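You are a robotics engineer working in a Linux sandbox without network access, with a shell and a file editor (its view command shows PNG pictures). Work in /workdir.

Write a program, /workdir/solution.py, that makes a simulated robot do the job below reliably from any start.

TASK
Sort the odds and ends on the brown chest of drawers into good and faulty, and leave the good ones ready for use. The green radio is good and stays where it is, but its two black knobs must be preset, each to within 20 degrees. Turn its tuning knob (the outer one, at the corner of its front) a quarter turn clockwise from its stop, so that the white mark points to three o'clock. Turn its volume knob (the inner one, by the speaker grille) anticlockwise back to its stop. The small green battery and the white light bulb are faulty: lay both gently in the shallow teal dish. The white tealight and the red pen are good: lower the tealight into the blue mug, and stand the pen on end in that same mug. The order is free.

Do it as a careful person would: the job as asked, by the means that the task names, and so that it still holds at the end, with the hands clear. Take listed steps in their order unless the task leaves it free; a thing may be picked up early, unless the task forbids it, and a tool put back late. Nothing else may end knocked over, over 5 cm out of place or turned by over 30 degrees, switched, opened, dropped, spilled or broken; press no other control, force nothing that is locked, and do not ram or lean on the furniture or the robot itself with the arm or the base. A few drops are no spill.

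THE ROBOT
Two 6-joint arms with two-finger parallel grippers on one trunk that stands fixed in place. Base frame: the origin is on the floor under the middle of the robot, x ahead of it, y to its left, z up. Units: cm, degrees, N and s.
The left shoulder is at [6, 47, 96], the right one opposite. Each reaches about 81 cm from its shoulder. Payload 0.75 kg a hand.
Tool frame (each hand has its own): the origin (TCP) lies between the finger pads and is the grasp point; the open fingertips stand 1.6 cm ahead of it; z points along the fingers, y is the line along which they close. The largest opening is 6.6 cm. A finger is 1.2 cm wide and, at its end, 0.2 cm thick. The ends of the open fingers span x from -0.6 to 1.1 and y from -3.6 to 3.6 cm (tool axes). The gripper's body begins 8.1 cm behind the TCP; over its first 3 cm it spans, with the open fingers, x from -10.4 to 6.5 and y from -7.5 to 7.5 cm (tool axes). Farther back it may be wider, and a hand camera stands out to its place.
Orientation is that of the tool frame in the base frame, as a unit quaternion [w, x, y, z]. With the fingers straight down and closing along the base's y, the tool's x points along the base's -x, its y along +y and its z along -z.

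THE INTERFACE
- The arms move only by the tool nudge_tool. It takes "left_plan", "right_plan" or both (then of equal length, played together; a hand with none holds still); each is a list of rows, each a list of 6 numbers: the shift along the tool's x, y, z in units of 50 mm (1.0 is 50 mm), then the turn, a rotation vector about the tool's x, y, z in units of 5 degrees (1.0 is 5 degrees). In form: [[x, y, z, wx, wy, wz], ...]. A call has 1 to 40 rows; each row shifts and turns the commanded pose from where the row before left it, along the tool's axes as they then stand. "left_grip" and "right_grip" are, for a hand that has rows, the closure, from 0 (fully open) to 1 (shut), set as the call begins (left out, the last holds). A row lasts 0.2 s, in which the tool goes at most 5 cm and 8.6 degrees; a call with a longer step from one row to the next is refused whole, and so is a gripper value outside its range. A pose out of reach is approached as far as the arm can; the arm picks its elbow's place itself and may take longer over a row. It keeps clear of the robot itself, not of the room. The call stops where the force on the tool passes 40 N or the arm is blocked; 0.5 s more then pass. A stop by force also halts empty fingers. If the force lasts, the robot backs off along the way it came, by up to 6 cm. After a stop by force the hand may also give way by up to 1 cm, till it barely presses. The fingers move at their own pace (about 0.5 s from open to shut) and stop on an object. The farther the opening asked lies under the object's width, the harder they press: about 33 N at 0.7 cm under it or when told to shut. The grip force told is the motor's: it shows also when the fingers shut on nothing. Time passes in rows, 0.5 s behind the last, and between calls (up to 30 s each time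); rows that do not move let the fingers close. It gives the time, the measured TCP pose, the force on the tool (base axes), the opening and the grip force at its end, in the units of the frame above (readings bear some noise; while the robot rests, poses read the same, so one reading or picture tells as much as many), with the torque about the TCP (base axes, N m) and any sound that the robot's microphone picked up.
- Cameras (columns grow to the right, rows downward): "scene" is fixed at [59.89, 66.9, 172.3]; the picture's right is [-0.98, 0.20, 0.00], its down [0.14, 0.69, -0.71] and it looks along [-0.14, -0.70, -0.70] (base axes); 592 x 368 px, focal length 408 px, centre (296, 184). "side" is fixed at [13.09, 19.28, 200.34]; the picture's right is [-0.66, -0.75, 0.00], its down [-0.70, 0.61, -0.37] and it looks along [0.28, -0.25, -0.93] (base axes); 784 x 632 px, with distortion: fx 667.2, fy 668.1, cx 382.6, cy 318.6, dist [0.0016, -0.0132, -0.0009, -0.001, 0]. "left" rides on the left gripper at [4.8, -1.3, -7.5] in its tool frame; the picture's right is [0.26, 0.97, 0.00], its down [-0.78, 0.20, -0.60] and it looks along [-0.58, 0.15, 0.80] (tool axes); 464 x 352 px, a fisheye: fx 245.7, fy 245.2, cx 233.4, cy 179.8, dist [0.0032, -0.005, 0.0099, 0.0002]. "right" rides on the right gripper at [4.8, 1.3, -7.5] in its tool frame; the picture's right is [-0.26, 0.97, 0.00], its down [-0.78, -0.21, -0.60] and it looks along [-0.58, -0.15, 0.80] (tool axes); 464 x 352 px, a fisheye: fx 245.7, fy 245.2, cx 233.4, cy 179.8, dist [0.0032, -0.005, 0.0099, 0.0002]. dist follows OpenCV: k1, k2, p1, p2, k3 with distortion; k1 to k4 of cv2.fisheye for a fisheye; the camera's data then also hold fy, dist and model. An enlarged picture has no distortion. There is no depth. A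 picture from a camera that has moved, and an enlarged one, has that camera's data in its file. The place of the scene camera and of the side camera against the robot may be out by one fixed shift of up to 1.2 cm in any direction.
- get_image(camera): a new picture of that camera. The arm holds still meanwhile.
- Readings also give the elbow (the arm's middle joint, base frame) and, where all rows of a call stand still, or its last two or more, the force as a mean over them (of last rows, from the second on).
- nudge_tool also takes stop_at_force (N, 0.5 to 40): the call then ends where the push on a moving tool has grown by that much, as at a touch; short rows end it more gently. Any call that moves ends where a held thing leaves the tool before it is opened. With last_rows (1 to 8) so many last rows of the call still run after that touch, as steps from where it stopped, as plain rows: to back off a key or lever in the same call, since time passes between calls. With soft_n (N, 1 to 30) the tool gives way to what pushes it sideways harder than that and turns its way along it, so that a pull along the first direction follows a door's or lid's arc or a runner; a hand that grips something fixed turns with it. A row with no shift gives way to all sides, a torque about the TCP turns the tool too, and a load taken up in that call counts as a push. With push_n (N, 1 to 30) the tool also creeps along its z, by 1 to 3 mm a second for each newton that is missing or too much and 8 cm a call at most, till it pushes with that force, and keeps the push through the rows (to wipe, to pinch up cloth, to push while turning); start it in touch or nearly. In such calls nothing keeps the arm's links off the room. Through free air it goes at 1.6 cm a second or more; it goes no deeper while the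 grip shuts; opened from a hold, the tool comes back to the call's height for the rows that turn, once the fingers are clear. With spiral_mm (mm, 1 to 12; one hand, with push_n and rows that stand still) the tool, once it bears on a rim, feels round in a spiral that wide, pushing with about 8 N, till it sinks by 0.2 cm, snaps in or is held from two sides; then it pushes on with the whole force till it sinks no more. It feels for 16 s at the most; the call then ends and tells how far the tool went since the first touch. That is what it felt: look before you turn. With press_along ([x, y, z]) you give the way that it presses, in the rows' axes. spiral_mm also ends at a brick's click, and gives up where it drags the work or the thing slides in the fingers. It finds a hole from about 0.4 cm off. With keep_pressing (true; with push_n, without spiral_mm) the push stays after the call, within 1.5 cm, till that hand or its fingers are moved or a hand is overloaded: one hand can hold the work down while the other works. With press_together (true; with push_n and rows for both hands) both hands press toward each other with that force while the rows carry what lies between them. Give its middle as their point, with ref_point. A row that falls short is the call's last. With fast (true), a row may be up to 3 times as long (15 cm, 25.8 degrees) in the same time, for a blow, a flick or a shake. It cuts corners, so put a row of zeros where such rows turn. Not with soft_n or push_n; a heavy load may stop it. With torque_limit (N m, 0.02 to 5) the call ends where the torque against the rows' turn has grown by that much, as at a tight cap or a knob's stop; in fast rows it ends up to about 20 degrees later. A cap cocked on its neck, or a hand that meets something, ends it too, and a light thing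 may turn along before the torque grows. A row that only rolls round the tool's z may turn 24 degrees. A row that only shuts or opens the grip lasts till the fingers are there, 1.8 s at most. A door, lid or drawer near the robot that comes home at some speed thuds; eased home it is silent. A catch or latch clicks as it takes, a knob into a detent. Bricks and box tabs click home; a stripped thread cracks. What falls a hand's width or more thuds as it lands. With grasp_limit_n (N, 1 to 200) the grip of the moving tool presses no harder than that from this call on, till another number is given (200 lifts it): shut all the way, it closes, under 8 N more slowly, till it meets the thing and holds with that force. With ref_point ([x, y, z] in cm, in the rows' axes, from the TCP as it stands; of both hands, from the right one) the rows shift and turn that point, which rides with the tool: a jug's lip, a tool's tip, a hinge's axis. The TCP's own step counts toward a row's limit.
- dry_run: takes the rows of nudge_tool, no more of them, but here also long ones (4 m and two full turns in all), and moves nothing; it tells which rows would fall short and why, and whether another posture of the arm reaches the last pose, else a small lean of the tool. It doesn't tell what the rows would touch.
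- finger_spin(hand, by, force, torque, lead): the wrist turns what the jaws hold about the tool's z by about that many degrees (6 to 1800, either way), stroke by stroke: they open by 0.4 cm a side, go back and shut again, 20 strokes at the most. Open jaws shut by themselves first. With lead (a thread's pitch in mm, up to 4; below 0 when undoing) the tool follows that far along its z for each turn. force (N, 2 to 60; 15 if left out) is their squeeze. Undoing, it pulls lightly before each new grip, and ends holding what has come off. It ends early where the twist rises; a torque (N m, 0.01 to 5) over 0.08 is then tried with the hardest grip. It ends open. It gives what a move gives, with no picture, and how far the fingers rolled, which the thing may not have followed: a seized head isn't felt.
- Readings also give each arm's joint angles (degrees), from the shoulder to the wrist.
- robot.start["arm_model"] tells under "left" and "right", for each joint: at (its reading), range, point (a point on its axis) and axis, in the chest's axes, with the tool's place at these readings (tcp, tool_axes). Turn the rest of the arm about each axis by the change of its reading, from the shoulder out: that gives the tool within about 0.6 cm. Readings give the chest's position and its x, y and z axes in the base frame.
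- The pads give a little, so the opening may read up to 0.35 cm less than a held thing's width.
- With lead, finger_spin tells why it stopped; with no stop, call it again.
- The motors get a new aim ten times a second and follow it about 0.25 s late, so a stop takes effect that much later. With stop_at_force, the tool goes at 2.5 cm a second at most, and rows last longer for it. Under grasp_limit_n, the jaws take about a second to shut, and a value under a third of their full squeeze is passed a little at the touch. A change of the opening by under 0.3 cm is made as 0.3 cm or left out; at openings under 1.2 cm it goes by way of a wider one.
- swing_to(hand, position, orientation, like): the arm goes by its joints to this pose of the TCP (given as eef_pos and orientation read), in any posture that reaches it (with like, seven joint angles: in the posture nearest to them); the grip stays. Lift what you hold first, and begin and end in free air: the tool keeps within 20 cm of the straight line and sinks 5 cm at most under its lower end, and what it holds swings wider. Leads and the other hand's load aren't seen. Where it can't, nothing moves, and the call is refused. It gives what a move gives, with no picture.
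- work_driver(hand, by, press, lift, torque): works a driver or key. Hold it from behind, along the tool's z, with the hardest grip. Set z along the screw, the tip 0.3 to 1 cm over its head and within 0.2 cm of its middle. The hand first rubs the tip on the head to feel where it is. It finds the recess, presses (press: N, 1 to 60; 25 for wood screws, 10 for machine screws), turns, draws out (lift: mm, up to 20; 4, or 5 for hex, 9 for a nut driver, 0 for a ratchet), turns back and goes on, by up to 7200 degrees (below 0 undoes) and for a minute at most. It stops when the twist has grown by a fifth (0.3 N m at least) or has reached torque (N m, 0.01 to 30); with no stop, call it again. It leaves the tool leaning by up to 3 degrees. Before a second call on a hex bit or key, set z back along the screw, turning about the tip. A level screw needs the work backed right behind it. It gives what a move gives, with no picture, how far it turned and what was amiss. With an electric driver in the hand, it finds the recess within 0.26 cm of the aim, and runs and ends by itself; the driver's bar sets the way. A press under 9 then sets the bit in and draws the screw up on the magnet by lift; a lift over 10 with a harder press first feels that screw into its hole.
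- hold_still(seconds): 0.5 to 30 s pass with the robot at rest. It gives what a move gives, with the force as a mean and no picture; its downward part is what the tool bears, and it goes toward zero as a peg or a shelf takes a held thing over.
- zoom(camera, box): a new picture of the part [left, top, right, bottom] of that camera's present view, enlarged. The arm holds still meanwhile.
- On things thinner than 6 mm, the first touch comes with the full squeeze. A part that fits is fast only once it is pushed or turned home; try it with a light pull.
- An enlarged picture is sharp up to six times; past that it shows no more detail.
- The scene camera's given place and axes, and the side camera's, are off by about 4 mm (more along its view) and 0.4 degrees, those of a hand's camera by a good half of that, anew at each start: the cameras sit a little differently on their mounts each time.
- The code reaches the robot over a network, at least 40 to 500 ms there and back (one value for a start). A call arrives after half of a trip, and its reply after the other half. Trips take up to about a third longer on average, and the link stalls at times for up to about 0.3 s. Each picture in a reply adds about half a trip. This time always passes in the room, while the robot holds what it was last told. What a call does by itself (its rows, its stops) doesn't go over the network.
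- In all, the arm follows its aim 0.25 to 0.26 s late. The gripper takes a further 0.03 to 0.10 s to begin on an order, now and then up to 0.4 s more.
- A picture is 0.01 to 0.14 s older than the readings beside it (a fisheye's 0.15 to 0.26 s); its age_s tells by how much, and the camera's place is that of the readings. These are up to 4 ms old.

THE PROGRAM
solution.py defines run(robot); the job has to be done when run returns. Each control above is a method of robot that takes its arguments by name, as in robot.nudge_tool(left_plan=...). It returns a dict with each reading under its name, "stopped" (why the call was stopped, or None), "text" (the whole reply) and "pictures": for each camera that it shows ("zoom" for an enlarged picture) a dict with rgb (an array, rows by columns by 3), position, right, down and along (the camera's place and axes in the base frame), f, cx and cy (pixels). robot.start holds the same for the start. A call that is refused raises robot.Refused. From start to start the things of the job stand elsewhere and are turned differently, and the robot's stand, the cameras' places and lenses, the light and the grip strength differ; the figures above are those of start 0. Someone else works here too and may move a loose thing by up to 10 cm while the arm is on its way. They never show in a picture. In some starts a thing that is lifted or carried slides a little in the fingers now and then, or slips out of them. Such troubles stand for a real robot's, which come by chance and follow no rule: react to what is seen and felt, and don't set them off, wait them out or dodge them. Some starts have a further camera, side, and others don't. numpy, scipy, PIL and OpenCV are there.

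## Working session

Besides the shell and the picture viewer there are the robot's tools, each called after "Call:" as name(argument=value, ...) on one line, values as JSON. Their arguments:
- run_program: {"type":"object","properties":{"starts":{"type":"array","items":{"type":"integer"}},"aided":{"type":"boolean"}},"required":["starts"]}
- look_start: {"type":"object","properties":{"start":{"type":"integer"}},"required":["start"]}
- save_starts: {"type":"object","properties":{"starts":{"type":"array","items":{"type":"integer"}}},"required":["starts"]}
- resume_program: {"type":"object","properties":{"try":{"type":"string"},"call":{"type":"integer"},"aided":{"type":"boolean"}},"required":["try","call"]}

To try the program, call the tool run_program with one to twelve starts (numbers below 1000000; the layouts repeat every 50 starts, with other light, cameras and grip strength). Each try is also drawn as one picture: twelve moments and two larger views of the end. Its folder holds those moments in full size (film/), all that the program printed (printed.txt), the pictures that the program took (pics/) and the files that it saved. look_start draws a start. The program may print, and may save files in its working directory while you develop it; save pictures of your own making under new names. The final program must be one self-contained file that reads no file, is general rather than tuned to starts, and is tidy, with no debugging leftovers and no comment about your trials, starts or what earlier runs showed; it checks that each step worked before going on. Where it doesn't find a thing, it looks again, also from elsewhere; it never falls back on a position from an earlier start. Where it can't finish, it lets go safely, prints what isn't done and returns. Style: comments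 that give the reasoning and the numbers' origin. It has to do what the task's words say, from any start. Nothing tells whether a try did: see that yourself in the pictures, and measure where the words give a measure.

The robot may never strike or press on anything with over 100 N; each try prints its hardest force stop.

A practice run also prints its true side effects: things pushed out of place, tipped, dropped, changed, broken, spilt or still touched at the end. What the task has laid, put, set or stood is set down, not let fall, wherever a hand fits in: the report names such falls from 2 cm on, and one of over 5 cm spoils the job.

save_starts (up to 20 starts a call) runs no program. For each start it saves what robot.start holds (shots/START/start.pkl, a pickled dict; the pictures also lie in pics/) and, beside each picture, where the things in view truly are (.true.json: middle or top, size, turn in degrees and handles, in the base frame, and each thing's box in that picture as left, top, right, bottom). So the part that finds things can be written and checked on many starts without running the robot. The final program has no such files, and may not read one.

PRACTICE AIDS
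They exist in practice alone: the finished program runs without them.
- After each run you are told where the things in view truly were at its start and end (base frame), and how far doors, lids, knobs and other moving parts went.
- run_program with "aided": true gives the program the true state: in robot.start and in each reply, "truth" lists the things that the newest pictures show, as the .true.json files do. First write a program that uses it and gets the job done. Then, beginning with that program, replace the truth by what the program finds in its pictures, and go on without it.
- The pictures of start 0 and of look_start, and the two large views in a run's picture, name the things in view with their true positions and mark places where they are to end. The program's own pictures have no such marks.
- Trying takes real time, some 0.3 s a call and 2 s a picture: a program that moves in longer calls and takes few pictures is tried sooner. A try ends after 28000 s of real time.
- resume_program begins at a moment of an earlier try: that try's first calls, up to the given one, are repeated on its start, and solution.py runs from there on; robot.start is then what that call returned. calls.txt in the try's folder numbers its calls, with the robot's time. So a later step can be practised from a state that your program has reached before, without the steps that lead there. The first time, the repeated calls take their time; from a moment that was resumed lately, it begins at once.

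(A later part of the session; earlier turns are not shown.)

```bash
cd /workdir && cat src/c_kin.py src/d_view.py
```

```text
# ------------------------------------------------------------ the robot's shape
# Lengths and ranges are those of robot.start["arm_model"]. The joints are
# waist, shoulder, elbow, forearm roll, wrist bend and wrist spin.

HANDS = ("left", "right")
SHOULDERS = {"left": np.array([6.0, 47.0, 96.0]), "right": np.array([6.0, -47.0, 96.0])}
UPPER_ARM, CRANK, FOREARM, WRIST_TO_TCP = 30.585, 11.23, 30.0, 20.0
# The ranges keep a few degrees from the stops, and well away from a straight
# elbow (11) or wrist (0), where small moves of the tool need large ones of joints.
JOINT_LOW = np.array([-120, -95, 33, -165, 14, -168])
JOINT_HIGH = np.array([120, 64, 165, 165, 121, 168])
OPEN, FINGERTIP = 6.6, 1.6
PAD_TIP = np.array([0.25, 0, FINGERTIP])    # where the pads' middle line ends


def forward(hand, joints):
    """Pose of the tool at these joint angles."""
    waist = rot_z(joints[0])
    forearm = waist @ rot_y(joints[1] + joints[2])
    axes = forearm @ rot_z(joints[3]) @ rot_y(joints[4]) @ rot_z(joints[5])
    elbow = SHOULDERS[hand] + UPPER_ARM * (waist @ rot_y(joints[1] + CRANK))[:, 2]
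    return frame(elbow + FOREARM * forearm[:, 2] + WRIST_TO_TCP * axes[:, 2], axes)


def wrist_of(pose):
    return origin(pose) - WRIST_TO_TCP * pose[:3, 2]


def reach_to(hand, wrist):
    """The first three joints, elbow up; out of reach the elbow comes out straight."""
    span = wrist - SHOULDERS[hand]
    cosine = (span @ span - UPPER_ARM ** 2 - FOREARM ** 2) / (2 * UPPER_ARM * FOREARM)
    fold = np.arccos(np.clip(cosine, -1, 1))
    pitch = (np.arctan2(length(span[:2]), span[2])
             - np.arctan2(FOREARM * np.sin(fold), UPPER_ARM + FOREARM * np.cos(fold)))
    return bearing(span), np.degrees(pitch) - CRANK, np.degrees(fold) + CRANK


def inverse(hand, pose):
    """Joint angles for a pose of the tool."""
    waist, shoulder, elbow = reach_to(hand, wrist_of(pose))
    rest = (rot_z(waist) @ rot_y(shoulder + elbow)).T @ pose[:3, :3]
    bend = np.degrees(np.arccos(np.clip(rest[2, 2], -1, 1)))
    return np.array([waist, shoulder, elbow, bearing(rest[:, 2]), bend,
                     bearing((-rest[2, 0], rest[2, 1]))])


def within_range(joints):
    return bool(np.all((JOINT_LOW <= joints) & (joints <= JOINT_HIGH)))


def strain(joints):
    """Cost of a posture: near 0 when easy, 1 and more near a limit, infinite beyond."""
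    if not within_range(joints):
        return np.inf
    _, _, elbow, roll, bend, spin = joints
    excess = [(52 - elbow) / 12, (32 - bend) / 12, (bend - 108) / 12,
              (abs(roll) - 60) / 90, (abs(spin) - 60) / 110]
    return np.sum(np.maximum(excess, 0) ** 2)


def aim(turn, lean, roll=0.0):
    """Tool axes: the fingers lean from straight down toward the heading turn.

    They close level and square to that heading, unless rolled about it.
    """
    return rot_z(turn) @ rot_x(roll) @ rot_y(-lean) @ DOWN


def backed(pose, distance):
    """The pose drawn back along the fingers."""
    return shifted(pose, -distance * pose[:3, 2])


def finger(side, width, depths):
    """Edge points of a finger at these depths behind its tip (tool axes).

    Its outline in the hand cameras is that of a pyramid, 1.0 x 0.2 cm at the
    tip and 3.2 x 1.6 cm at a depth of 4 cm.
    """
    points = []
    for depth in depths:
        xs = np.linspace(max(-0.19 - 0.345 * depth, -3.0), min(0.78 + 0.2 * depth, 2.2), 3)
        ys = np.minimum([0.09 * depth, 0.19 + 0.44 * depth], [0.5, 2.8])
        points.append(block(xs, side * (width / 2 + ys), [FINGERTIP - depth]))
    return np.concatenate(points)


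def fingers(width, depths):
    return np.concatenate([finger(side, width, depths) for side in (1, -1)])


HAND_BODY = np.concatenate([
    block((-3, 0, 3), np.linspace(-7.5, 7.5, 9), (-8.1, -11.3)),            # the fingers' rail
    block((-10.8, -8.4, -6), (-2.2, 0, 2.2), (-9, -11.5, -14)),             # housing on its back
    block((3.5, 6.5), (-2.8, 0, 2.8), (-7.3, -9.7))])                       # hand camera


def hull(width, load=()):
    """Points of the hand and what it holds (tool axes), and the room each needs.

    The tips are placed to about 0.2 cm, and a degree's error adds to that
    farther back. The wrist is a row of balls of radius 3.5 cm.
    """
    tips = fingers(width, (0, 0.7, 1.4, 2.1, 2.8, 3.8, 5, 6.5, 8.2))
    points = [tips, HAND_BODY, block([0], [0], (-13, -16.5, -20)), np.reshape(load, (-1, 3))]
    rooms = [0.15 + 0.04 * (FINGERTIP - tips[:, 2]), 0.6, 4.1, 0.1]
    return np.concatenate(points), np.concatenate(
        [np.broadcast_to(room, len(part)) for room, part in zip(rooms, points)])


# -------------------------------------------------------------------- pictures

# Each tone is high on its thing and low on what lies round it. The factors
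# make a typical edge a step of 30 to 80.
TONES = {
    "white": lambda r, g, b: 0.5 * np.minimum(np.minimum(r, g), b),
    "green": lambda r, g, b: np.maximum(g - np.maximum(r, b), -6),    # brown and teal alike
    "black": lambda r, g, b: np.maximum(r, b) - g,      # against the radio's green
    "teal": lambda r, g, b: 0.5 * ((g + b) / 2 - r),
    "blue": lambda r, g, b: 0.6 * (b - (r + g) / 2),
    "red": lambda r, g, b: 0.7 * (r - g),
    "cork": lambda r, g, b: 0.4 * (r + g) - 0.3 * b,
    "dark": lambda r, g, b: -45 * np.log(r + 8),
    "redness": lambda r, g, b: (r + 8) / (np.maximum(g, b) + 8),
}

# Points of an outline (base frame), their pixels and outward normals there.
Rim = namedtuple("Rim", "points pixels normals tone")


def sample(image, pixels, border=cv2.BORDER_REPLICATE):
    grid = np.float32(np.clip(np.atleast_2d(pixels), -9, 9999))
    grid = grid.reshape(-1, grid.shape[-2], 2)
    values = cv2.remap(image, grid[..., 0], grid[..., 1], cv2.INTER_LINEAR, borderMode=border)
    return values.reshape(np.shape(pixels)[:-1])


class View:
    """A picture, with pose as the best guess of where its camera truly stood."""

    def __init__(self, picture):
        self.channels = cv2.split(cv2.GaussianBlur(np.float32(picture["rgb"]), (0, 0), 0.6))
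        self.given = self.pose = camera_pose(picture)
        self.focal = np.array([picture["f"], picture.get("fy", picture["f"])])
        self.centre = np.array([picture["cx"], picture["cy"]])
        self.fisheye = picture.get("model") == "fisheye"
        self.distortion = picture.get("dist")
        self.tones = {}
        self.free = np.ones(self.channels[0].shape, np.float32)
        if self.fisheye:    # the corners lie outside the lens's circle
            rows, columns = np.indices(self.free.shape)
            radius = np.hypot(columns - self.centre[0], rows - self.centre[1])
            self.free[radius > 1.06 * self.focal[0]] = 0

    def tone(self, name):
        if name not in self.tones:
            self.tones[name] = TONES[name](*self.channels)
        return self.tones[name]

    def project(self, points):
        local = (points - origin(self.pose)) @ self.pose[:3, :3]
        across, depth = local[..., :2], local[..., 2:]
        if self.fisheye:
            angle = np.arctan2(length(across)[..., None], depth)
            flat = unit(across) * angle * np.polyval([*self.distortion[::-1], 1], angle ** 2)
        else:
            flat = across / np.maximum(depth, 1e-3)
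            if self.distortion is not None:
                k1, k2, p1, p2, k3 = self.distortion
                square = np.minimum(length(flat)[..., None] ** 2, 1)
                skew = 2 * (np.clip(flat, -1, 1) @ [p2, p1])[..., None]
                flat = flat * (np.polyval([k3, k2, k1, 1], square) + skew) + square * [p2, p1]
        return flat * self.focal + self.centre

    def gradient(self, points):
        """Pixels moved per cm that the points move: shape (..., 2, 3)."""
        pixels = self.project(points)
        return np.stack([self.project(points + 0.01 * axis) - pixels for axis in np.eye(3)], -1) / 0.01

    def scale(self, point):
        """Pixels per cm at that point."""
        return self.focal[0] / length(point - origin(self.pose))

    def shows(self, pixels):
        return sample(self.free, pixels, cv2.BORDER_CONSTANT) > 0.99

    def read(self, tone, points):
        """The tone at these points, NaN where the picture doesn't show them."""
        pixels = self.project(points)
        return np.where(self.shows(pixels), sample(self.tone(tone), pixels), np.nan)

    def rim(self, points, tone, count):
        """Evenly spaced samples of the outline of a convex cloud of points."""
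        rays = points - origin(self.pose)
        ahead = unit(unit(rays).mean(0))
        across = unit(np.cross(ahead, [0.3, 0.5, 0.1]))
        flat = rays @ np.array([across, np.cross(ahead, across)]).T
        flat /= np.maximum(rays @ ahead, 0.1)[:, None]
        hull = cv2.convexHull(np.float32(flat * 1000), returnPoints=False)[:, 0]
        hull = np.append(hull, hull[0])
        run = np.append(0, np.cumsum(length(np.diff(flat[hull], axis=0))))
        marks = (np.arange(count) + 0.5) / count * run[-1]
        edge = np.stack([np.interp(marks, run, points[hull, k]) for k in range(3)], 1)
        pixels = self.project(edge)
        normals = unit(np.roll(pixels, -1, 0) - np.roll(pixels, 1, 0))[:, ::-1] * [1, -1]
        if np.sum((pixels - pixels.mean(0)) * normals) < 0:
            normals = -normals
        return Rim(edge, pixels, normals, tone)

    def rims(self, parts, pose):
        return [self.rim(apply(pose, points), *rest) for points, *rest in parts]

    def brown_share(self, rim):
        """How much of what lies just outside an outline has the chest's colour."""
        pixels = rim.pixels + rim.normals * (1.5 + 0.8 * self.scale(rim.points[0]))
        r, g, b = (sample(channel, pixels) for channel in self.channels)
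        brown, shown = (r > 1.05 * g) & (r > 1.02 * b) & (r < 1.8 * g), self.shows(pixels)
        return (brown & shown).sum() / max(shown.sum(), 1)

    def cover(self, points):
        """Ignore the part of the picture behind these points, and 5 pixels more."""
        polygon = [np.int32(np.clip(self.rim(points, None, 120).pixels, -3000, 3000))]
        cv2.fillPoly(self.free, polygon, 0)
        cv2.polylines(self.free, polygon, True, 0, 10)


def camera_pose(picture):
    return frame(picture["position"], np.array([picture[k] for k in ("right", "down", "along")]).T)


def find_patches(view, name):
    """Places (x, y, heading) of patches with about the thing's colour and area.

    The picture is laid out flat at the thing's height over all that the arms
    can reach. Several thresholds are tried, as the light differs.
    """
    look, cell = LOOKS[name], 0.25
    xs, ys = np.arange(18, 84, cell), np.arange(-62, 60, cell)
    grid = np.stack(np.broadcast_arrays(xs[:, None], ys, TABLE + look.level), -1)
    plan = view.read(look.parts[0][1], grid)
    if np.isnan(plan).all():
        return []
    plan = np.nan_to_num(plan - np.nanpercentile(plan, 35))
    found = []
    for threshold in (14, 22, 33, 48, 66):
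        mask = cv2.morphologyEx(np.uint8(plan > threshold), cv2.MORPH_CLOSE, np.ones((3, 3)))
        count, labels, stats, _ = cv2.connectedComponentsWithStats(mask)
        misfit = np.abs(np.log(stats[:, cv2.CC_STAT_AREA] * cell ** 2 / look.area))
        for label in np.flatnonzero(misfit[1:] < (2.2 if name == "mug" else 1.3)) + 1:
            points = grid[labels == label][:, :2]
            long_axis = np.linalg.eigh(np.cov(points.T))[1][:, 1]
            rank = misfit[label] - plan[labels == label].mean() / 40
            found.append((rank, *points.mean(0), bearing(long_axis)))
    places = []
    for _, *place in sorted(found):
        if all(length(np.subtract(place, other)[:2]) > 1.5 for other in places):
            places.append(place)
    return places[:6]


def snap(view, parts, pose, spread, radius):
    """Slide the thing's outline up to radius cm onto the strongest steps in tone.

    Returns their strength and the pose changed in the way most likely under
    the covariance spread.
    """
    reach = radius * view.scale(origin(pose))
    step = max(1.0, reach / 12)
    ticks = np.arange(-int(reach / step), int(reach / step) + 1) * step
    shifts = np.stack(np.meshgrid(ticks, ticks), -1).reshape(-1, 1, 2)
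    scores, rims = 0, view.rims(parts, pose)
    for rim in rims:
        pixels, gap = rim.pixels[::2] + shifts, rim.normals[::2] * (step + 0.7)
        fall = sample(view.tone(rim.tone), pixels - gap) - sample(view.tone(rim.tone), pixels + gap)
        scores = scores + (np.clip(fall, -10, 40) * view.shows(pixels)).mean(1)
    middle = rims[0].points.mean(0)
    moves = pixel_jacobian(view.gradient(middle), middle - origin(pose))
    gain = spread @ moves.T @ np.linalg.inv(moves @ spread @ moves.T + 0.1 * np.eye(2))
    return scores.max(), nudged(pose, gain @ shifts[scores.argmax(), 0])


def pixel_jacobian(gradient, levers):
    """Extend pixels per cm of shift by pixels per degree of turn."""
    return np.concatenate([gradient, np.radians(np.cross(levers, gradient))], -1)


def find_edges(view, rim, reach):
    """Offset (pixels) and height of the best fall in tone along each normal."""
    half = int(2 * reach) + 6
    offsets = np.arange(-half, half + 1) / 2
    lines = rim.pixels[:, None] + offsets[:, None] * rim.normals[:, None]
    slope = np.arange(1, 6) * np.exp(-np.arange(1, 6) ** 2 / 12)
    kernel = np.float32([np.r_[slope[::-1], 0, -slope] / slope.sum()])
    fall = cv2.filter2D(sample(view.tone(rim.tone), lines), -1, kernel)
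    shown = cv2.erode(np.uint8(view.shows(lines)), np.ones((1, 9))) > 0
    peaks = fall * shown * (fall >= cv2.dilate(fall, np.ones((1, 3))))
    best = (peaks * np.exp(-0.5 * (offsets / reach) ** 2))[:, 6:-6].argmax(1) + 6
    rows = np.arange(len(best))
    before, peak, after = (fall[rows, best + k] for k in (-1, 0, 1))
    between = (before - after) / np.minimum(2 * (before - 2 * peak + after), -1e-6)
    return offsets[best] + np.clip(between, -0.5, 0.5) / 2, peaks[rows, best], shown[:, half]


# shown: share of the outline in view; match: share of that which lies on an
# edge; contrast: median step there; surprise: squared Mahalanobis distance.
Fit = namedtuple("Fit", "pose covariance shown match contrast surprise")


def fit_outline(view, parts, expected, spread, start, hidden):
    """Most likely pose of a thing, given its edges and the pose that was expected."""
    scale = min(view.scale(origin(start)), 18)
    tolerance = 0.9 + 0.06 * scale      # a pixel of blur, and the shapes are good to 0.6 mm
    pose, prior, unhidden = start, np.linalg.inv(spread), None
    for reach in 1.5 + scale * np.array([0.7, 0.45, 0.25, 0.15, 0.1]):
        rims = view.rims(parts, pose)
        points, pixels, normals = (np.concatenate(column) for column in list(zip(*rims))[:3])
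        offsets, falls, shown = map(np.concatenate, zip(*[find_edges(view, r, reach) for r in rims]))
        if unhidden is None:
            unhidden = ~hidden(points)
        shown &= unhidden
        trust = np.clip((falls - 4) / 10, 0, 1) * shown
        gradient = np.einsum("nij,ni->nj", view.gradient(points), normals)
        jacobian = pixel_jacobian(gradient, points - origin(pose))
        change, errors = np.zeros(6), offsets
        for width in (reach, reach / 2, reach / 3):
            # Robust weights; 2 tolerances per sample, as neighbours err alike.
            weights = trust / (1 + (errors / max(width, tolerance)) ** 2) ** 2 / (2 * tolerance) ** 2
            information = prior + jacobian.T @ (jacobian * weights[:, None])
            change = np.linalg.solve(information, jacobian.T @ (weights * offsets)
                                     - prior @ difference(pose, expected))
            errors = offsets - jacobian @ change
        pose = nudged(pose, change)
    good = (trust > 0.3) & (np.abs(errors) < tolerance)
    moved = difference(pose, expected)
    return Fit(pose, np.linalg.inv(information), shown.mean(), good.sum() / max(shown.sum(), 1),
               np.median(falls[good]) if good.any() else 0.0, moved @ prior @ moved)
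```

```bash
cd /workdir && cat src/e_world.py
```

```text
# ------------------------------------------------------- what is known, and how well

# The hands lie up to 2 cm and 9 degrees from where they are read. Most of that
# acts like fixed offsets of the six joints (largest at the wrist) and of the
# arm's foot. About 0.3 cm and 1 degree remain, which change with the posture.
ARM_SPREAD = [1, 2, 2, 4, 4, 4] + [0.6] * 3
POSTURE_SPREAD = [0.3] * 3 + [1.0] * 3
CAMERA_SPREAD = [0.8] * 3 + [0.4] * 3   # the fixed cameras, from their data sheet
NEW_SPREAD = [6, 6, 40]                 # a thing just found: x, y, heading


class World:
    """Kalman filter over the things' places and the errors of arms and cameras."""

    def __init__(self):
        spreads = {hand: ARM_SPREAD + POSTURE_SPREAD for hand in HANDS}
        spreads.update(scene=CAMERA_SPREAD, side=CAMERA_SPREAD)
        spreads.update({name: NEW_SPREAD for name in LOOKS})
        ends = np.cumsum([len(spread) for spread in spreads.values()])
        self.slots = {key: np.arange(end - len(spreads[key]), end) for key, end in zip(spreads, ends)}
        self.mean = np.zeros(ends[-1])
        self.covariance = np.diag(np.concatenate(list(spreads.values())) ** 2.0)
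        self.looked_from = {hand: np.eye(4) for hand in HANDS}
        self.known = set()      # things whose place on the chest is known
        self.missing = set()    # those that a hand camera didn't find there
        self.taken = set()      # things in a hand or in the mug, which aren't searched for
        self.in_mug = set()     # those seen there
        self.handle_votes = np.zeros(36)
        self.tip_votes = 0.0
        self.tealight_in_mug = np.zeros(3)      # its offset from the mug's middle

    # -- poses

    def pose(self, name, state=None):
        x, y, turn = (self.mean if state is None else state)[self.slots[name]]
        if name == "mug":
            turn = 10.0 * self.handle_votes.argmax()
        level = DISH_FLOOR if name != "dish" and self.in_dish((x, y)) else 0.0
        return frame((x, y, TABLE + level), rot_z(turn))

    def place(self, name):
        return origin(self.pose(name))

    def in_dish(self, point):
        return "dish" in self.known and length(point[:2] - self.mean[self.slots["dish"]][:2]) < DISH_R - 0.7

    def posture_share(self, hand, pose):
        """How much of the posture's error at the last look still holds at this pose."""
        change = difference(pose, self.looked_from[hand])
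        return np.exp(-(length(change[:3]) / 16) ** 2 - (length(change[3:]) / 40) ** 2)

    def tool(self, hand, joints, state=None):
        """True pose of the tool when the joints read so."""
        errors = (self.mean if state is None else state)[self.slots[hand]]
        pose = shifted(forward(hand, joints + errors[:6]), errors[6:9])
        return nudged(pose, self.posture_share(hand, pose) * errors[9:])

    def joints(self, hand, pose):
        """What the joints must read for the tool to be truly at this pose."""
        errors = self.mean[self.slots[hand]]
        pose = nudged(pose, -self.posture_share(hand, pose) * errors[9:])
        return inverse(hand, shifted(pose, -errors[6:9])) - errors[:6]

    def camera(self, camera, view, state=None):
        """True pose of the camera that took this picture."""
        if camera in HANDS:
            return self.tool(camera, view.joints, state) @ view.mount
        return nudged(view.given, (self.mean if state is None else state)[self.slots[camera]])

    def hidden(self, view, points, name):
        """Which points lie behind another thing, seen from the camera."""
        rays = points[:, None] + unit(origin(view.pose) - points)[:, None] * np.arange(0.8, 24, 0.6)[:, None]
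        rays[length(rays - points[:, None]) > length(origin(view.pose) - points)[:, None]] = 0
        behind = np.zeros(len(points), bool)
        for other in self.known & {"radio", "mug", "bulb", "dish"} - {name}:
            behind |= (solid_distance(SOLIDS[other], self.pose(other), rays) < 0.25).any(1)
        return behind

    # -- changes

    def loosen(self, name, shift, turn):
        """Allow for the thing having moved by about that much."""
        slot = self.slots[name]
        self.covariance[slot, slot] += np.square([shift, shift, turn])

    def put(self, name, pose):
        """Expect a thing where it was let go."""
        self.mean, self.covariance = self.afresh(name, (*origin(pose)[:2], bearing(pose[:, 0])), [0.6, 0.6, 8])
        self.taken.discard(name)
        self.known.add(name)

    def take(self, name):
        self.known.discard(name)
        self.taken.add(name)

    def afresh(self, name, place, spread):
        """Mean and covariance with all that was known of this thing replaced."""
        mean, covariance, slot = self.mean.copy(), self.covariance.copy(), self.slots[name]
        mean[slot] = place
        covariance[slot] = covariance[:, slot] = 0
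        covariance[slot, slot] = np.square(spread)
        return mean, covariance

    def change_posture(self, hand, joints):
        """Let the posture's error fade by how far the hand went since its last look."""
        pose, slot = self.tool(hand, joints), self.slots[hand][9:]
        share = min(self.posture_share(hand, pose), 0.99)
        self.mean[slot] *= share
        self.covariance[slot] *= share
        self.covariance[:, slot] *= share
        self.covariance[slot, slot] += (1 - share ** 2) * np.square(POSTURE_SPREAD)
        self.looked_from[hand] = pose

    # -- pictures

    def absorb(self, camera, view):
        """Find the things in a picture and learn from them; returns those seen."""
        if camera in HANDS:
            self.change_posture(camera, view.joints)
        seen = set()
        for name in LOOKS:
            view.pose = self.camera(camera, view)
            if name not in self.taken and self.sight(camera, view, name):
                seen.add(name)
        view.pose = self.camera(camera, view)
        if "mug" in seen:
            self.vote_on_handle(view)
        if "pen" in seen:
            self.vote_on_tip(view)
        return seen

    def sight(self, camera, view, name):
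        """Look for a thing where it was and, unless it is plainly there, elsewhere."""
        best, to_beat = None, LOOKS[name].match
        if name in self.known:
            self.loosen(name, 0.03, 0.2)
            guess = self.expect(camera, view, name, self.mean, self.covariance)
            radius = min(2.5 * np.sqrt(np.linalg.eigvalsh(guess.spread[:3, :3])[-1]), 6)
            fit = self.measure(view, name, guess, snap(view, guess.parts, guess.pose, guess.spread, radius)[1])
            if fit.shown > 0.3 and fit.match > 0.55 and fit.surprise < 22:
                best, to_beat = (guess, fit), max(to_beat, fit.match + 0.17)
            elif fit.shown > 0.6 and camera in HANDS and unit(origin(view.pose) - self.place(name))[2] > 0.6:
                self.missing.add(name)
        if to_beat < 1:
            for guess, fit in self.search(camera, view, name):
                if fit.match > to_beat:
                    best, to_beat = (guess, fit), fit.match
        if best is None:
            return False
        guess, fit = best
        if name == "pen" and guess.mean is not self.mean:
            self.tip_votes = 0.0
        gain = guess.covariance @ guess.jacobian.T @ np.linalg.inv(guess.spread)
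        self.mean = guess.mean + gain @ difference(fit.pose, guess.pose)
        covariance = guess.covariance - gain @ (guess.spread - fit.covariance) @ gain.T
        self.covariance = (covariance + covariance.T) / 2
        self.known.add(name)
        self.missing.discard(name)
        return True

    def search(self, camera, view, name):
        """Fit the thing to the most promising patches of its colour; yields sound fits.

        A thing is moved by 10 cm at most, so patches farther off count only
        once it has been missed.
        """
        look, starts = LOOKS[name], []
        middle = look.parts[0][0].mean(0) * [1, 1, 0]
        for x, y, long_axis in find_patches(view, name):
            patch = np.array([x, y, TABLE + look.level])
            if name in self.known - self.missing and length(patch - self.place(name)) > 17:
                continue
            if name != "radio" and self.hidden(view, patch[None], name)[0]:
                continue
            for turn in look.turns or [long_axis]:
                place = patch - rot_z(turn) @ middle
                guess = self.expect(camera, view, name, *self.afresh(name, (*place[:2], turn), NEW_SPREAD))
                radius = 7 if name in ("radio", "mug", "dish") else 2
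                starts.append((*snap(view, guess.parts, guess.pose, guess.spread, radius), guess))
        for _, start, guess in sorted(starts, key=lambda start: -start[0])[:3]:
            fit = self.measure(view, name, guess, start)
            on_chest = (name in ("radio", "mug") or self.in_dish(origin(fit.pose))
                        or view.brown_share(view.rims(guess.parts, fit.pose)[0]) > 0.3 + 0.3 * (look.area < 20))
            if fit.shown > 0.6 and fit.surprise < 14 and fit.contrast > 17 and on_chest:
                yield guess, fit

    def measure(self, view, name, guess, start):
        return fit_outline(view, guess.parts, guess.pose, guess.spread, start,
                           lambda points: self.hidden(view, points, name))

    def expect(self, camera, view, name, mean, covariance):
        """Where the thing should appear under this belief, and how far off that may be."""
        pose = self.pose(name, mean)
        jacobian = np.zeros((6, len(mean)))
        jacobian[[0, 1, 5], self.slots[name]] = 1
        for index in self.slots[camera]:
            state = mean.copy()
            state[index] += 0.1
            apparent = view.pose @ invert(self.camera(camera, view, state)) @ pose
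            jacobian[:, index] = difference(apparent, pose) / 0.1
        # Each sighting errs by itself: blur changes a thing's size and so its
        # distance by 2 %, and its place by 0.6 pixels; the shapes are good to 0.5 mm.
        ray, blur = origin(pose) - origin(view.pose), 0.05 + 0.6 / view.scale(origin(pose))
        noise = np.diag(np.square([blur, blur, blur, 1.5, 1.5, 0.7]))
        noise[:3, :3] += np.outer(ray, ray) * 0.02 ** 2
        parts = LOOKS[name].parts
        if name == "radio" and unit(ray) @ pose[:3, 0] < 0.3:
            parts = parts[:1]       # its front is seen edge on
        return Guess(mean, covariance, parts, pose, jacobian, jacobian @ covariance @ jacobian.T + noise)

    def vote_on_handle(self, view):
        """The mug's handle is where blue shows beside its body."""
        loop = np.array([[5, 0, 8.1], [6.3, 0, 7.7], [7.1, 0, 6.5], [7, 0, 5], [6.1, 0, 3.5], [5, 0, 2.7]])
        place = self.place("mug")
        points = np.array([apply(frame(place, rot_z(turn)), loop) for turn in range(0, 360, 10)])
        body = np.float32(view.rims(LOOKS["mug"].parts, frame(place))[0].pixels)
        beside = [[cv2.pointPolygonTest(body, tuple(pixel), True) < -2 for pixel in row]
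                  for row in view.project(points)]
        blue = np.nan_to_num(np.clip(view.read("blue", points) / 15, -1, 1))
        self.handle_votes = 0.8 * self.handle_votes + (blue * beside).sum(1)

    def vote_on_tip(self, view):
        """The pen's tip is at the end where the black grip follows the barrel."""
        along = np.linspace(4.8, 7, 8)[:, None]
        ends = [view.read("cork", apply(self.pose("pen"), sign * along * [1, 0, 0] + UP * PEN_R))
                for sign in (1, -1)]
        beside = [view.read("cork", apply(self.pose("pen"), sign * along * [1, 0, 0] + [0, 1.8, 0]))
                  for sign in (1, -1)]
        darker = np.nan_to_num(np.clip(1 - np.divide(ends, np.maximum(beside, 1)), -0.1, 0.6) - 0.2)
        self.tip_votes += (darker[0] - darker[1]).mean() * view.scale(self.place("pen"))
        if self.tip_votes < 0:
            self.mean[self.slots["pen"][2]] += 180
            self.tip_votes *= -1


# A belief about the world, with the thing's pose under it, the derivative of
# that pose as the camera would see it, and its covariance.
Guess = namedtuple("Guess", "mean covariance parts pose jacobian spread")




def read_mark(view, world, knob):
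    """Where a knob's white mark points, in degrees clockwise from 12 o'clock."""
    pose = world.pose("radio") @ frame(KNOBS[knob])
    parts = [(lathe([-1, 0, 0], [(0, KNOB_R), (KNOB_LENGTH, KNOB_R)]), "black", 48)]
    spread = np.diag(np.square([0.1, 0.3, 0.3, 0.5, 0.5, 0.5]))
    fit = fit_outline(view, parts, pose, spread, pose, lambda points: points[:, 2] < TABLE)
    angles = np.arange(0, 360, 3)
    spokes = np.array([rot_x(angle) @ UP for angle in angles])[:, None] * np.linspace(0.55, 1.05, 6)[:, None]
    white = np.nan_to_num(view.read("white", apply(fit.pose, spokes - [MARK_HEIGHT, 0, 0]))).mean(1)
    peak = np.maximum(white - (white.max() + np.median(white)) / 2, 0)
    if fit.match < 0.5 or white.max() < np.median(white) + 12 or np.count_nonzero(peak) > 15:
        raise Trouble(f"the {knob} knob's mark can't be made out")
    return np.degrees(np.angle(peak @ np.exp(1j * np.radians(angles))))


def find_tealight_in_mug(view, world):
    """The tealight's offset from the mug's middle, and how plainly it shows.

    Little light gets down there, but its top is still brighter than the floor round it.
    """
    offsets = block(np.arange(-1.6, 1.7, 0.1), np.arange(-1.6, 1.7, 0.1), [0])
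    offsets = offsets[length(offsets) < 1.65]
    ring = lathe(UP, [(0, 1)], count=36)
    middles = (world.place("mug") + (MUG_FLOOR + TEALIGHT_H) * UP + offsets)[:, None]
    inner, outer = middles + ring * (TEALIGHT_R - 0.15), middles + ring * (TEALIGHT_R + 0.2)
    steps = np.clip(view.read("dark", outer) - view.read("dark", inner), -15, 25)
    steps[~through_rim(view, world, outer, -0.2)] = np.nan
    scores = np.nansum(steps, 1) / np.maximum(np.isfinite(steps).sum(1), len(ring) / 2)
    return offsets[scores.argmax()], scores.max()


def pen_area_in_mug(view, world):
    """How much red (cm2) shows within the mug's rim; the barrel is far redder than wood."""
    cells = np.arange(-MUG_BORE, MUG_BORE, 0.1)
    points = block(cells, cells, [MUG_H])
    points = world.place("mug") + points[length(points[:, :2]) < MUG_BORE]
    return np.sum(view.read("redness", points) > 1.55) * 0.1 ** 2


def through_rim(view, world, points, margin):
    """Which of these points in the mug can be seen through its opening."""
    rim, rays = world.place("mug") + MUG_H * UP, origin(view.pose) - points
    crossings = points + rays * ((rim - points)[..., 2:] / rays[..., 2:])
    return length(crossings - rim) < MUG_BORE + margin
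```

```bash
cd /workdir && cat src/f_arm.py src/g_plan.py
```

```text
# ---------------------------------------------------------------- moving an arm

class Trouble(Exception):
    """A step didn't work; the job looks again and starts that part anew."""


# The joints stick, so each comes to rest short of its command. These are the
# readings less the commands (degrees) after moving down and after moving up,
# fitted to 250 moves. The shoulder's grow with the wrist's reach beyond 45 cm.
LAG = np.array([[0.05, 1.7, 0.6, 0.2, 0.25, 0.1], [-0.05, -0.7, -0.3, 0.0, -0.25, -0.15]])
SHOULDER_LAG_PER_CM = np.array([0.051, 0.016])


def read_pose(reply, hand):
    w, *axis = reply[hand + "_orientation"]
    turn = unit(np.array(axis)) * 2 * np.degrees(np.arctan2(length(axis), w))
    return frame(reply[hand + "_eef_pos"], rot(turn))


class Arm:
    """One arm: moves to true poses by commanding ahead of the joints' lag."""

    def __init__(self, robot, world, hand):
        self.robot, self.world, self.hand = robot, world, hand
        self.command = read_pose(robot.start, hand)
        self.joints = inverse(hand, self.command)
        self.width = robot.start[hand + "_width"]
        self.way = np.ones(6)       # how each joint last went: -1 or 1
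        self.lags = LAG.copy()      # kept up to date from each move
        self.held = None            # name of the thing in the hand
        self.grip = None            # its pose in tool axes
        self.given_mount = invert(self.command) @ camera_pose(robot.start["pictures"][hand])
        self.mount = self.given_mount
        self.mount_covariance = np.diag(np.square([0.23] * 3 + [0.23] * 3))

    @property
    def pose(self):
        return self.world.tool(self.hand, self.joints)

    def hull(self, width=None):
        load = apply(self.grip, SKINS[self.held]) if self.held else ()
        return hull(self.width if width is None else width, load)

    def lag(self, joints):
        """How far the joints will rest from their command, going the way they go now."""
        lags = self.lags.copy()
        reach = length((wrist_of(forward(self.hand, joints)) - SHOULDERS[self.hand])[:2])
        lags[:, 1] += SHOULDER_LAG_PER_CM * (reach - 45)
        return np.where(self.way > 0, lags[1], lags[0])

    def follow(self, path, free=True, **options):
        """Run through these joint angles, a row or so for each.

        The lag is learnt only from free moves, not where the tool bears on something.
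        """
        start, furthest, commands = self.joints, self.joints, [self.command]
        for joints in path:
            self.way = np.where((joints - furthest) * self.way < -0.12, -self.way, self.way)  # 1 mm
            furthest = np.where((joints - furthest) * self.way > 0, joints, furthest)
            commands += line(commands[-1], forward(self.hand, joints - self.lag(joints)), 2.7)
        commands.append(commands[-1])
        for first in range(0, len(commands) - 1, 40):
            stopped = self.send(commands[first:first + 41], **options)
            if stopped:
                break
        if self.held and self.width < GRIPS[self.held].widths[0]:
            raise Trouble(f"the {self.held} slipped out of the hand")
        if stopped:
            raise Trouble(f"the {self.hand} arm was stopped: {stopped}")
        if free:
            self.learn_lag(self.joints - start)

    def learn_lag(self, travel):
        """Take over most of what the last move showed; the rest is noise."""
        excess = self.joints - inverse(self.hand, self.command) - self.lag(self.joints)
        # A joint that hasn't moved tells only that it needs a harder push.
        excess = np.clip(excess, -1.5, 1.5) * ((np.abs(travel) > 0.2) | (excess * self.way < 0))
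        # A new posture changes the load, which shifts the lag for the other way too.
        other = 0.4 * min(np.abs(travel).max() / 20, 1)
        self.lags += excess * np.where([self.way < 0, self.way > 0], 0.75, other)

    def send(self, commands, grip=None, **options):
        """One call of nudge_tool along these commanded poses; returns why it was stopped."""
        steps = [invert(before) @ after for before, after in zip(commands, commands[1:])]
        options[self.hand + "_plan"] = [
            (np.concatenate([origin(step), rotvec(step[:3, :3])]) / 5).tolist() for step in steps]
        if grip is not None:
            options[self.hand + "_grip"] = float(np.clip(1 - grip / OPEN, 0, 1))
        reply = self.robot.nudge_tool(**options)
        read = read_pose(reply, self.hand)
        self.joints, self.width = inverse(self.hand, read), reply[self.hand + "_width"]
        self.command = commands[-1]
        if reply["stopped"]:        # the command then lies as far along as the tool got
            self.command = min((pose for pair in zip(commands, commands[1:]) for pose in line(*pair, 0.2)),
                               key=lambda pose: length(difference(pose, read) * [1, 1, 1, 0.2, 0.2, 0.2]))
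        return reply["stopped"]

    def straight(self, goal, step=0.8, **options):
        """Move the tool along a straight line, step cm a row."""
        path = [self.world.joints(self.hand, pose) for pose in line(self.pose, goal, step)]
        if np.abs(np.diff([self.joints] + path, axis=0)).max() > 30:
            raise Trouble("the wrist would have to flip")
        self.follow(path, **options)

    def settle(self, goal, tolerance=0.2, step=0.8, **options):
        """Move straight to a pose and correct until the fingertips are there."""
        self.straight(goal, step, **options)
        for _ in range(3):
            if length(apply(self.pose, PAD_TIP) - apply(goal, PAD_TIP)) < tolerance:
                break
            self.straight(goal, step)

    def set_opening(self, width, force=200):
        """Open or shut the fingers where they are; 200 N lifts the limit on the squeeze."""
        for _ in range(3):      # under a limit the jaws can take longer than one call
            before = self.width
            self.send([self.command] * 4, grip=width, grasp_limit_n=force)
            if abs(self.width - before) < 0.05 or abs(self.width - width) < 0.15:
                break

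    def view(self, picture):
        """The hand camera's picture with the fingers and their load blanked out."""
        view = View(picture)
        self.joints = view.joints = inverse(self.hand, view.given @ invert(self.given_mount))
        view.pose = self.mount
        if self.width > OPEN - 0.1:
            self.calibrate_mount(view)
        view.pose = view.mount = self.mount
        for side in (1, -1):
            view.cover(finger(side, self.width, (0, 4, 9)))
        if self.held:
            self.measure_grip(view)
            view.cover(apply(self.grip, SKINS[self.held]))
        return view

    def measure_grip(self, view):
        """Follow the held thing by sight: it may slide along the pads and pivot between them."""
        parts, lever = LOOKS[self.held].parts, np.eye(6)
        lever[:3, 3:] = np.radians(np.cross(np.eye(3), origin(self.grip) - PAD_TIP)).T
        spread = lever @ np.diag(np.square([0.5, 0.1, 0.5, 2, 10, 2])) @ lever.T
        start = snap(view, parts, self.grip, spread, 0.8)[1]
        fit = fit_outline(view, parts, self.grip, spread, start, lambda points: points[:, 2] < -4)
        if fit.shown > 0.25 and fit.match > 0.7 and fit.surprise < 22:
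            self.grip = fit.pose

    def outline(self):
        """Points round the hand, the forearm and the upper arm, as three convex clouds."""
        elbow = rot_z(self.joints[0]) @ rot_y(self.joints[1] + CRANK) @ UP * UPPER_ARM + SHOULDERS[self.hand]
        ball, pose = lathe(UP, arc(5, -90, 90, 5), count=8), self.pose
        links = [np.concatenate([ball + elbow, ball + end]) for end in (wrist_of(pose), SHOULDERS[self.hand])]
        return [apply(pose, hull(self.width)[0])] + links

    def calibrate_mount(self, view):
        """Correct the camera's place on the hand by where it sees the fingers."""
        parts = [(finger(side, OPEN, (0, 4)), "dark", 60) for side in (1, -1)]
        spread = self.mount_covariance + np.diag(np.square([0.02] * 6))
        start = snap(view, parts, np.eye(4), spread, 2.5 * np.sqrt(spread[0, 0]))[1]
        fit = fit_outline(view, parts, np.eye(4), spread, start, lambda points: points[:, 2] < -2)
        if fit.match > 0.6 and fit.surprise < 22:
            self.mount, self.mount_covariance = invert(fit.pose) @ self.mount, fit.covariance


# -------------------------------------------------------------------- planning

# opening: of the fingers on the way down; force: the squeeze; widths: what the
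# opening may read with the thing in it (the pads give up to 0.35 cm); above:
# how far back from the grasp the fingertips are clear of the thing's top.
Grip = namedtuple("Grip", "opening force widths above")

GRIPS = {
    "battery": Grip(3.4, 22, (0.9, 1.8), 2.0),
    "bulb": Grip(OPEN, 18, (5.0, 6.3), 4.4),
    "tealight": Grip(6.0, 18, (3.2, 4.1), 2.0),
    "pen": Grip(3.0, 30, (0.55, 1.6), 1.9),
}
HOVER = 5.0     # the first close look is taken this much farther back
LIFT = 2.5      # a thing is raised straight up by this much before it is carried off


class Room:
    """The known things as obstacles, frozen for one round of planning."""

    def __init__(self, world, without=()):
        self.world = world
        self.solids = [(SOLIDS[name], world.pose(name)) for name in world.known - set(without)]
        if "radio" in world.known:
            self.solids.append(([WALL, NEXT_DOOR], frame(world.place("radio"))))
        if "pen" in world.in_mug:
            self.solids.append(([PEN_IN_MUG], world.pose("mug")))

    def clearance(self, pose, shape, table=False):
        """Room to spare round the hand. Unless table, the fingers and load may rest on it."""
        points, rooms = apply(pose, shape[0]), shape[1]
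        distance = np.where(table | (rooms > 0.55), points[:, 2] - TABLE, np.inf)
        for solids, place in self.solids:
            distance = np.minimum(distance, solid_distance(solids, place, points))
        return np.min(distance - rooms)

    def cost(self, hand, poses, shape):
        """Strain and tightness of the worst of these poses; infinite if one can't be had."""
        cost = max(strain(self.world.joints(hand, pose)) for pose in poses)
        if cost < np.inf:
            spare = min(self.clearance(pose, shape) for pose in poses)
            cost += 3 * max(1 - spare, 0) ** 2 if spare > 0 else np.inf
        return cost

    def route(self, arm, goal):
        """Joint angles that lead from where the arm is to the goal pose, clear of everything.

        The joints go evenly from start to end, which keeps the wrist within
        its range, while the hand is lifted over what is in the way. A load is
        kept low, so that it comes to no harm if it slips.
        """
        hand, shape = arm.hand, arm.hull()
        start, end = arm.joints, self.world.joints(hand, goal)
        count = 2 + int(np.max(np.abs(end - start) / [2, 2.2, 2.5, 6, 5, 7]) * (1.4 if arm.held else 1))
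        steps, margin = np.arange(count + 1), 1.6 if arm.held else 3.0
        share = (1 - np.cos(np.pi * steps / count)) / 4 + steps / count / 2     # gentle at both ends

        def spare(joints):
            return self.clearance(self.world.tool(hand, joints), shape, table=True)

        def bent(joints, lift, pull):
            wrist = wrist_of(forward(hand, joints)) - SHOULDERS[hand] + lift * UP
            radius = min(length(wrist[:2]) - pull, np.sqrt(59.4 ** 2 - wrist[2] ** 2))
            wrist[:2] = unit(wrist[:2]) * radius
            return np.concatenate([reach_to(hand, wrist + SHOULDERS[hand]), joints[3:]])

        # Near the ends there may be less room than the margin.
        wanted = np.minimum(margin, np.minimum(spare(start) + 0.3 * steps, spare(end) + 0.3 * steps[::-1]))
        base = start + share[:, None] * (end - start)
        for pull in (0, 6, 12, 20):     # bow toward the shoulder if the way is barred
            pulls, lifts = pull * np.sin(np.pi * steps / count), np.zeros(count + 1)
            for k in steps[1:-1]:
                lifts[k] = next((lift for lift in np.arange(-9.0 if arm.held else 0.0, 26, 1.0)
                                 if spare(bent(base[k], lift, pulls[k])) >= wanted[k]), 26)
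            lifts = np.max(lifts - 1.2 * np.abs(steps[:, None] - steps), axis=1)
            path = ([bent(start, lift, 0) for lift in np.arange(1, lifts[0], 1.2)]
                    + [bent(*point) for point in zip(base, lifts, pulls)]
                    + [bent(end, lift, 0) for lift in np.arange(1, lifts[-1], 1.2)[::-1]] + [end])
            if min(map(spare, path)) > min(wanted.min(), 1.0) - 0.3:
                return path
        raise Trouble("no clear way for the hand")


def seat(point, axes, width, lowest):
    """Tool pose with the pads' middle line through point and the fingertips down to lowest."""
    pose = frame(point - axes @ PAD_TIP, axes)
    height = apply(pose, fingers(width, [0]))[:, 2].min()
    return backed(pose, (height - lowest) / axes[2, 2])


def grasps(name):
    """Ways to take a thing, as (cost, tool pose in the thing's axes)."""
    opening = GRIPS[name].opening
    if name == "tealight":      # by the upper half of its wall, so that it hangs low
        for turn, lean, roll in product(range(0, 360, 15), range(-30, 41, 10), (-10, 0, 10)):
            yield ((lean / 22) ** 2 + (roll / 8) ** 2,
                   seat(UP * 1.0, aim(turn, lean, roll), 2 * TEALIGHT_R, 0.3))
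    elif name == "bulb":        # across the globe where it is widest, the tips 1.2 cm past it
        centre = UP * GLOBE_R - 0.4 * BULB_AXIS
        for turn, skew, lean, roll in product((0, 180), (-15, 0, 15), range(-36, 37, 12), range(-24, 25, 12)):
            axes = aim(turn + skew, lean, roll)
            yield ((lean / 30) ** 2 + (roll / 25) ** 2 + (skew / 14) ** 2,
                   frame(centre - axes @ (PAD_TIP - [0, 0, 1.2]), axes))
    elif name == "battery":     # a skew one turns square as the fingers close
        for turn, skew, lean, roll in product((0, 180), (-18, 0, 18), range(-40, 41, 10), range(-18, 19, 6)):
            yield ((lean / 35) ** 2 + (roll / 11) ** 2 + (skew / 15) ** 2,
                   seat(UP * BATTERY_R, aim(turn + skew, lean, roll), opening, 0))
    else:
        # Pen: 11 cm from the end it will stand on, as the mug is 8.8 deep. The
        # fingers lean toward that end, so they slant down once it is upright.
        for foot, span, flip, lean, roll in product((PEN_TIP, PEN_BUTTON), (10.3, 11, 11.8), (0, 180),
                                                    range(20, 56, 7), (-10, -5, 0, 5, 10)):
            axes = aim(0 if foot > 0 else 180, lean, roll) @ rot_z(flip)
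            point = np.array([foot - np.sign(foot) * span, 0, PEN_R])
            yield (((lean - 36) / 16) ** 2 + (roll / 6) ** 2 + abs(span - 11) / 3 + 0.3 * (foot < 0),
                   seat(point, axes, opening, 0))


def gripped(name, tool):
    """Pose in tool axes that a thing takes as the pads centre it and turn it square."""
    grip = invert(tool)
    point, axis = apply(grip, AXES[name][0]), grip[:3, :3] @ AXES[name][1]
    if name != "bulb":      # a ball stays as it lies
        point = point + axis * ((PAD_TIP - point) @ axis)
        turn = rot(np.degrees(np.cross(axis, unit(axis * [1, 0, 1]))))
        grip = frame(point, turn) @ frame(-point) @ grip
    return shifted(grip, point * [0, -1, 0])


def resting_places(world, name, grip):
    """Where a thing held so may be set down, as (cost, its pose, height to come down from)."""
    turns = range(0, 360, 15)
    floor = world.place("dish") + DISH_FLOOR * UP
    if name == "battery":   # along the dish's side, to leave the middle for the bulb
        for turn, side in product(turns, (-3.9, -3.0, 3.0, 3.9)):
            yield (3.9 - abs(side), frame(floor + side * heading(turn + 90), rot_z(turn)), 3.6)
    elif name == "bulb":
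        for turn, side in product(turns, (-2.6, -1.6, -0.8, 0, 0.8, 1.6, 2.6)):
            place = floor - BULB_MIDDLE * heading(turn) + side * heading(turn + 90)
            yield ((side / 2) ** 2, frame(place, rot_z(turn)), 3.6)
    elif name == "tealight":
        depth, offset = deepest_in_mug(grip)
        for turn in turns:
            place = world.place("mug") + (MUG_H - depth) * UP + rot_z(turn) @ offset
            yield (0, frame(place, rot_z(turn)), depth + 1.5)
    else:
        foot = PEN_TIP if origin(invert(grip))[0] < 2 else PEN_BUTTON
        for (cost, gap), turn, tilt in product(gaps_in_mug(world), turns, (4, 12)):
            # Tilted, it starts on the lean across the mug that it will take when let go.
            axes = rot(tilt * np.cross(unit(gap), UP)) @ rot_z(turn) @ rot_y(90 * np.sign(foot))
            place = world.place("mug") + gap + MUG_FLOOR * UP - axes @ (foot, 0, PEN_R)
            yield (cost + (12 - tilt) / 30, frame(place, axes), MUG_H + 1.0)


def gaps_in_mug(world):
    """Places for the pen's foot, midway between tealight and wall, as (cost, offset)."""
    for turn in range(0, 360, 45):
        edge = TEALIGHT_R + world.tealight_in_mug @ heading(turn)
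        if MUG_FLAT - edge > 1.0:
            yield max(2.2 - (MUG_FLAT - edge), 0), heading(turn) * (edge + MUG_FLAT) / 2


def places_between(world, hand):
    """Free places before the radio where one hand can leave a thing for the other."""
    toward_other = -np.sign(SHOULDERS[hand][1])
    for back, side, turn in product((13, 17, 21), (-10, -5, 0, 4, 8), range(0, 360, 30)):
        place = np.array([world.place("radio")[0] - back, side * toward_other, TABLE])
        yield ((8 - side) / 4, frame(place, rot_z(turn)), 2.5)


def deepest_in_mug(grip):
    """How far under the rim the tealight's foot can go, and its offset from the middle.

    The fingers widen toward their roots, so the rim stops them after 2 to 3 cm.
    """
    tool = invert(grip)
    points = apply(tool, fingers(2 * TEALIGHT_R, np.arange(0, 5, 0.1)))
    offset = tool[:3, 2] * [1, 1, 0] * 1.6
    wide = length((points + offset)[:, :2]) > MUG_BORE - 0.15
    return points[wide, 2].min(), offset


Placing = namedtuple("Placing", "cost tool drop")


def best_placing(room, hand, name, grip, places, near=None, limit=np.inf):
    """The easiest of these resting places for a thing held so, if it costs under limit.

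    Given the pose near, those that take little movement from it are preferred.
    """
    shape = hull(GRIPS[name].widths[1] + 0.3, apply(grip, SKINS[name]))
    options = []
    for cost, pose, drop in places:
        tool = pose @ invert(grip)
        if near is not None:
            cost += length(difference(tool, near) * [0.5, 0.5, 0, 0.08, 0.08, 0.08])
        if length(wrist_of(tool) - SHOULDERS[hand]) < UPPER_ARM + FOREARM:
            options.append((cost + strain(room.world.joints(hand, tool)), cost, tool, drop))
    best = Placing(np.inf, None, None)
    for least, cost, tool, drop in sorted(options, key=lambda option: option[0]):
        if least >= min(best.cost - 0.1, limit):
            break
        # The tealight's last 3 cm are fitted to the mug already.
        heights = (3, drop) if name == "tealight" else (0, drop / 2, drop)
        cost += room.cost(hand, [shifted(tool, height * UP) for height in heights], shape)
        if cost < min(best.cost, limit):
            best = Placing(cost, tool, drop)
    return best


Plan = namedtuple("Plan", "cost hand grasp")


def plan_transfer(world, name, places):
    """The best hand and grasp to take a thing to one of places(hand, grip)."""
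    room, thing, above = Room(world, [name]), world.pose(name), GRIPS[name].above
    shape, best = hull(GRIPS[name].opening), Plan(np.inf, None, None)
    options = [(cost + strain(world.joints(hand, thing @ grasp)), cost, hand, grasp)
               for cost, grasp in grasps(name) for hand in HANDS]
    for least, cost, hand, grasp in sorted(options, key=lambda option: option[0]):
        if least >= best.cost - 0.4:
            break
        way_in = [backed(thing @ grasp, back) for back in (0, above, above + HOVER)]
        cost += room.cost(hand, way_in + [shifted(thing @ grasp, LIFT * UP)], shape)
        if cost < best.cost - 0.2:
            grip = gripped(name, grasp)
            cost += best_placing(room, hand, name, grip, places(hand, grip), limit=best.cost - cost).cost
            if cost < best.cost:
                best = Plan(cost, hand, grasp)
    return best


def plan_view(world, arms, busy, target, wanted, distance, tolerance):
    """The best of these arms and its pose to see the target from about the wanted direction.

    The line of sight passes just over the fingertips, where the view is free.
    """
    room, options = Room(world), []
    for turn, lean, spin in product(range(-90, 91, 15), range(0, 73, 9), range(-150, 151, 30)):
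        axes = aim(turn, lean) @ rot_z(spin)
        sight = axes @ unit(np.array([-0.33, 0, 1]))
        cost = (np.degrees(length(sight - unit(np.array(wanted, float)))) / tolerance) ** 2
        for arm in arms if cost < 9 else ():
            pose = frame(target - distance * sight - axes @ origin(arm.mount), axes)
            options.append((cost + strain(world.joints(arm.hand, pose)) + 0.8 * (arm is not busy), arm, pose))
    for cost, arm, pose in sorted(options, key=lambda option: option[0]):
        if cost < np.inf and room.clearance(pose, arm.hull(OPEN), table=True) > 2:
            return arm, pose
    raise Trouble("no place to look from")


def knob_pose(world, knob, pitch, turn):
    """Tool pose that holds a knob, pitched down and then turned clockwise about its axis.

    The pads' middle line meets the axis 0.55 cm off the radio's front, which
    leaves the tips 0.3 cm clear of it and 1 cm of the knob between them.
    """
    axes = rot_x(turn) @ aim(0, 90 - pitch)
    return world.pose("radio") @ frame(KNOBS[knob] - [0.55, 0, 0] - axes @ PAD_TIP, axes)


KNOB_OPENING, KNOB_FORCE, KNOB_ABOVE = 3.9, 10, 2.6
Stroke = namedtuple("Stroke", "cost hand pitch first last")


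def plan_stroke(world, knob, angle, busy):
    """The best hand, pitch and part of the circle for turning a knob by angle or part of it."""
    room, shape, best = Room(world), hull(KNOB_OPENING), Stroke(np.inf, None, None, None, None)
    turns = np.arange(-60, 61, 5)
    for hand, pitch in product(HANDS, (26, 32, 38, 44)):
        costs = []
        for turn in turns:
            pose = knob_pose(world, knob, pitch, turn)
            costs.append(room.cost(hand, [backed(pose, back) for back in (0.8, KNOB_ABOVE + 3)], shape))
        for part in (1, 0.66, 0.4):
            span = max(int(np.ceil(abs(angle) * part / 5)), 1)
            for k in range(len(turns) - span):
                cost = (max(costs[k:k + span + 1]) + ((pitch - 32) / 12) ** 2 + 4 * (1 - part)
                        + (hand != busy) * 0.8 + abs(turns[k] + 2.5 * span) / 60)
                if cost < best.cost:
                    first = turns[k] if angle > 0 else turns[k + span]
                    best = Stroke(cost, hand, pitch, first, first + angle * part)
    return best
```

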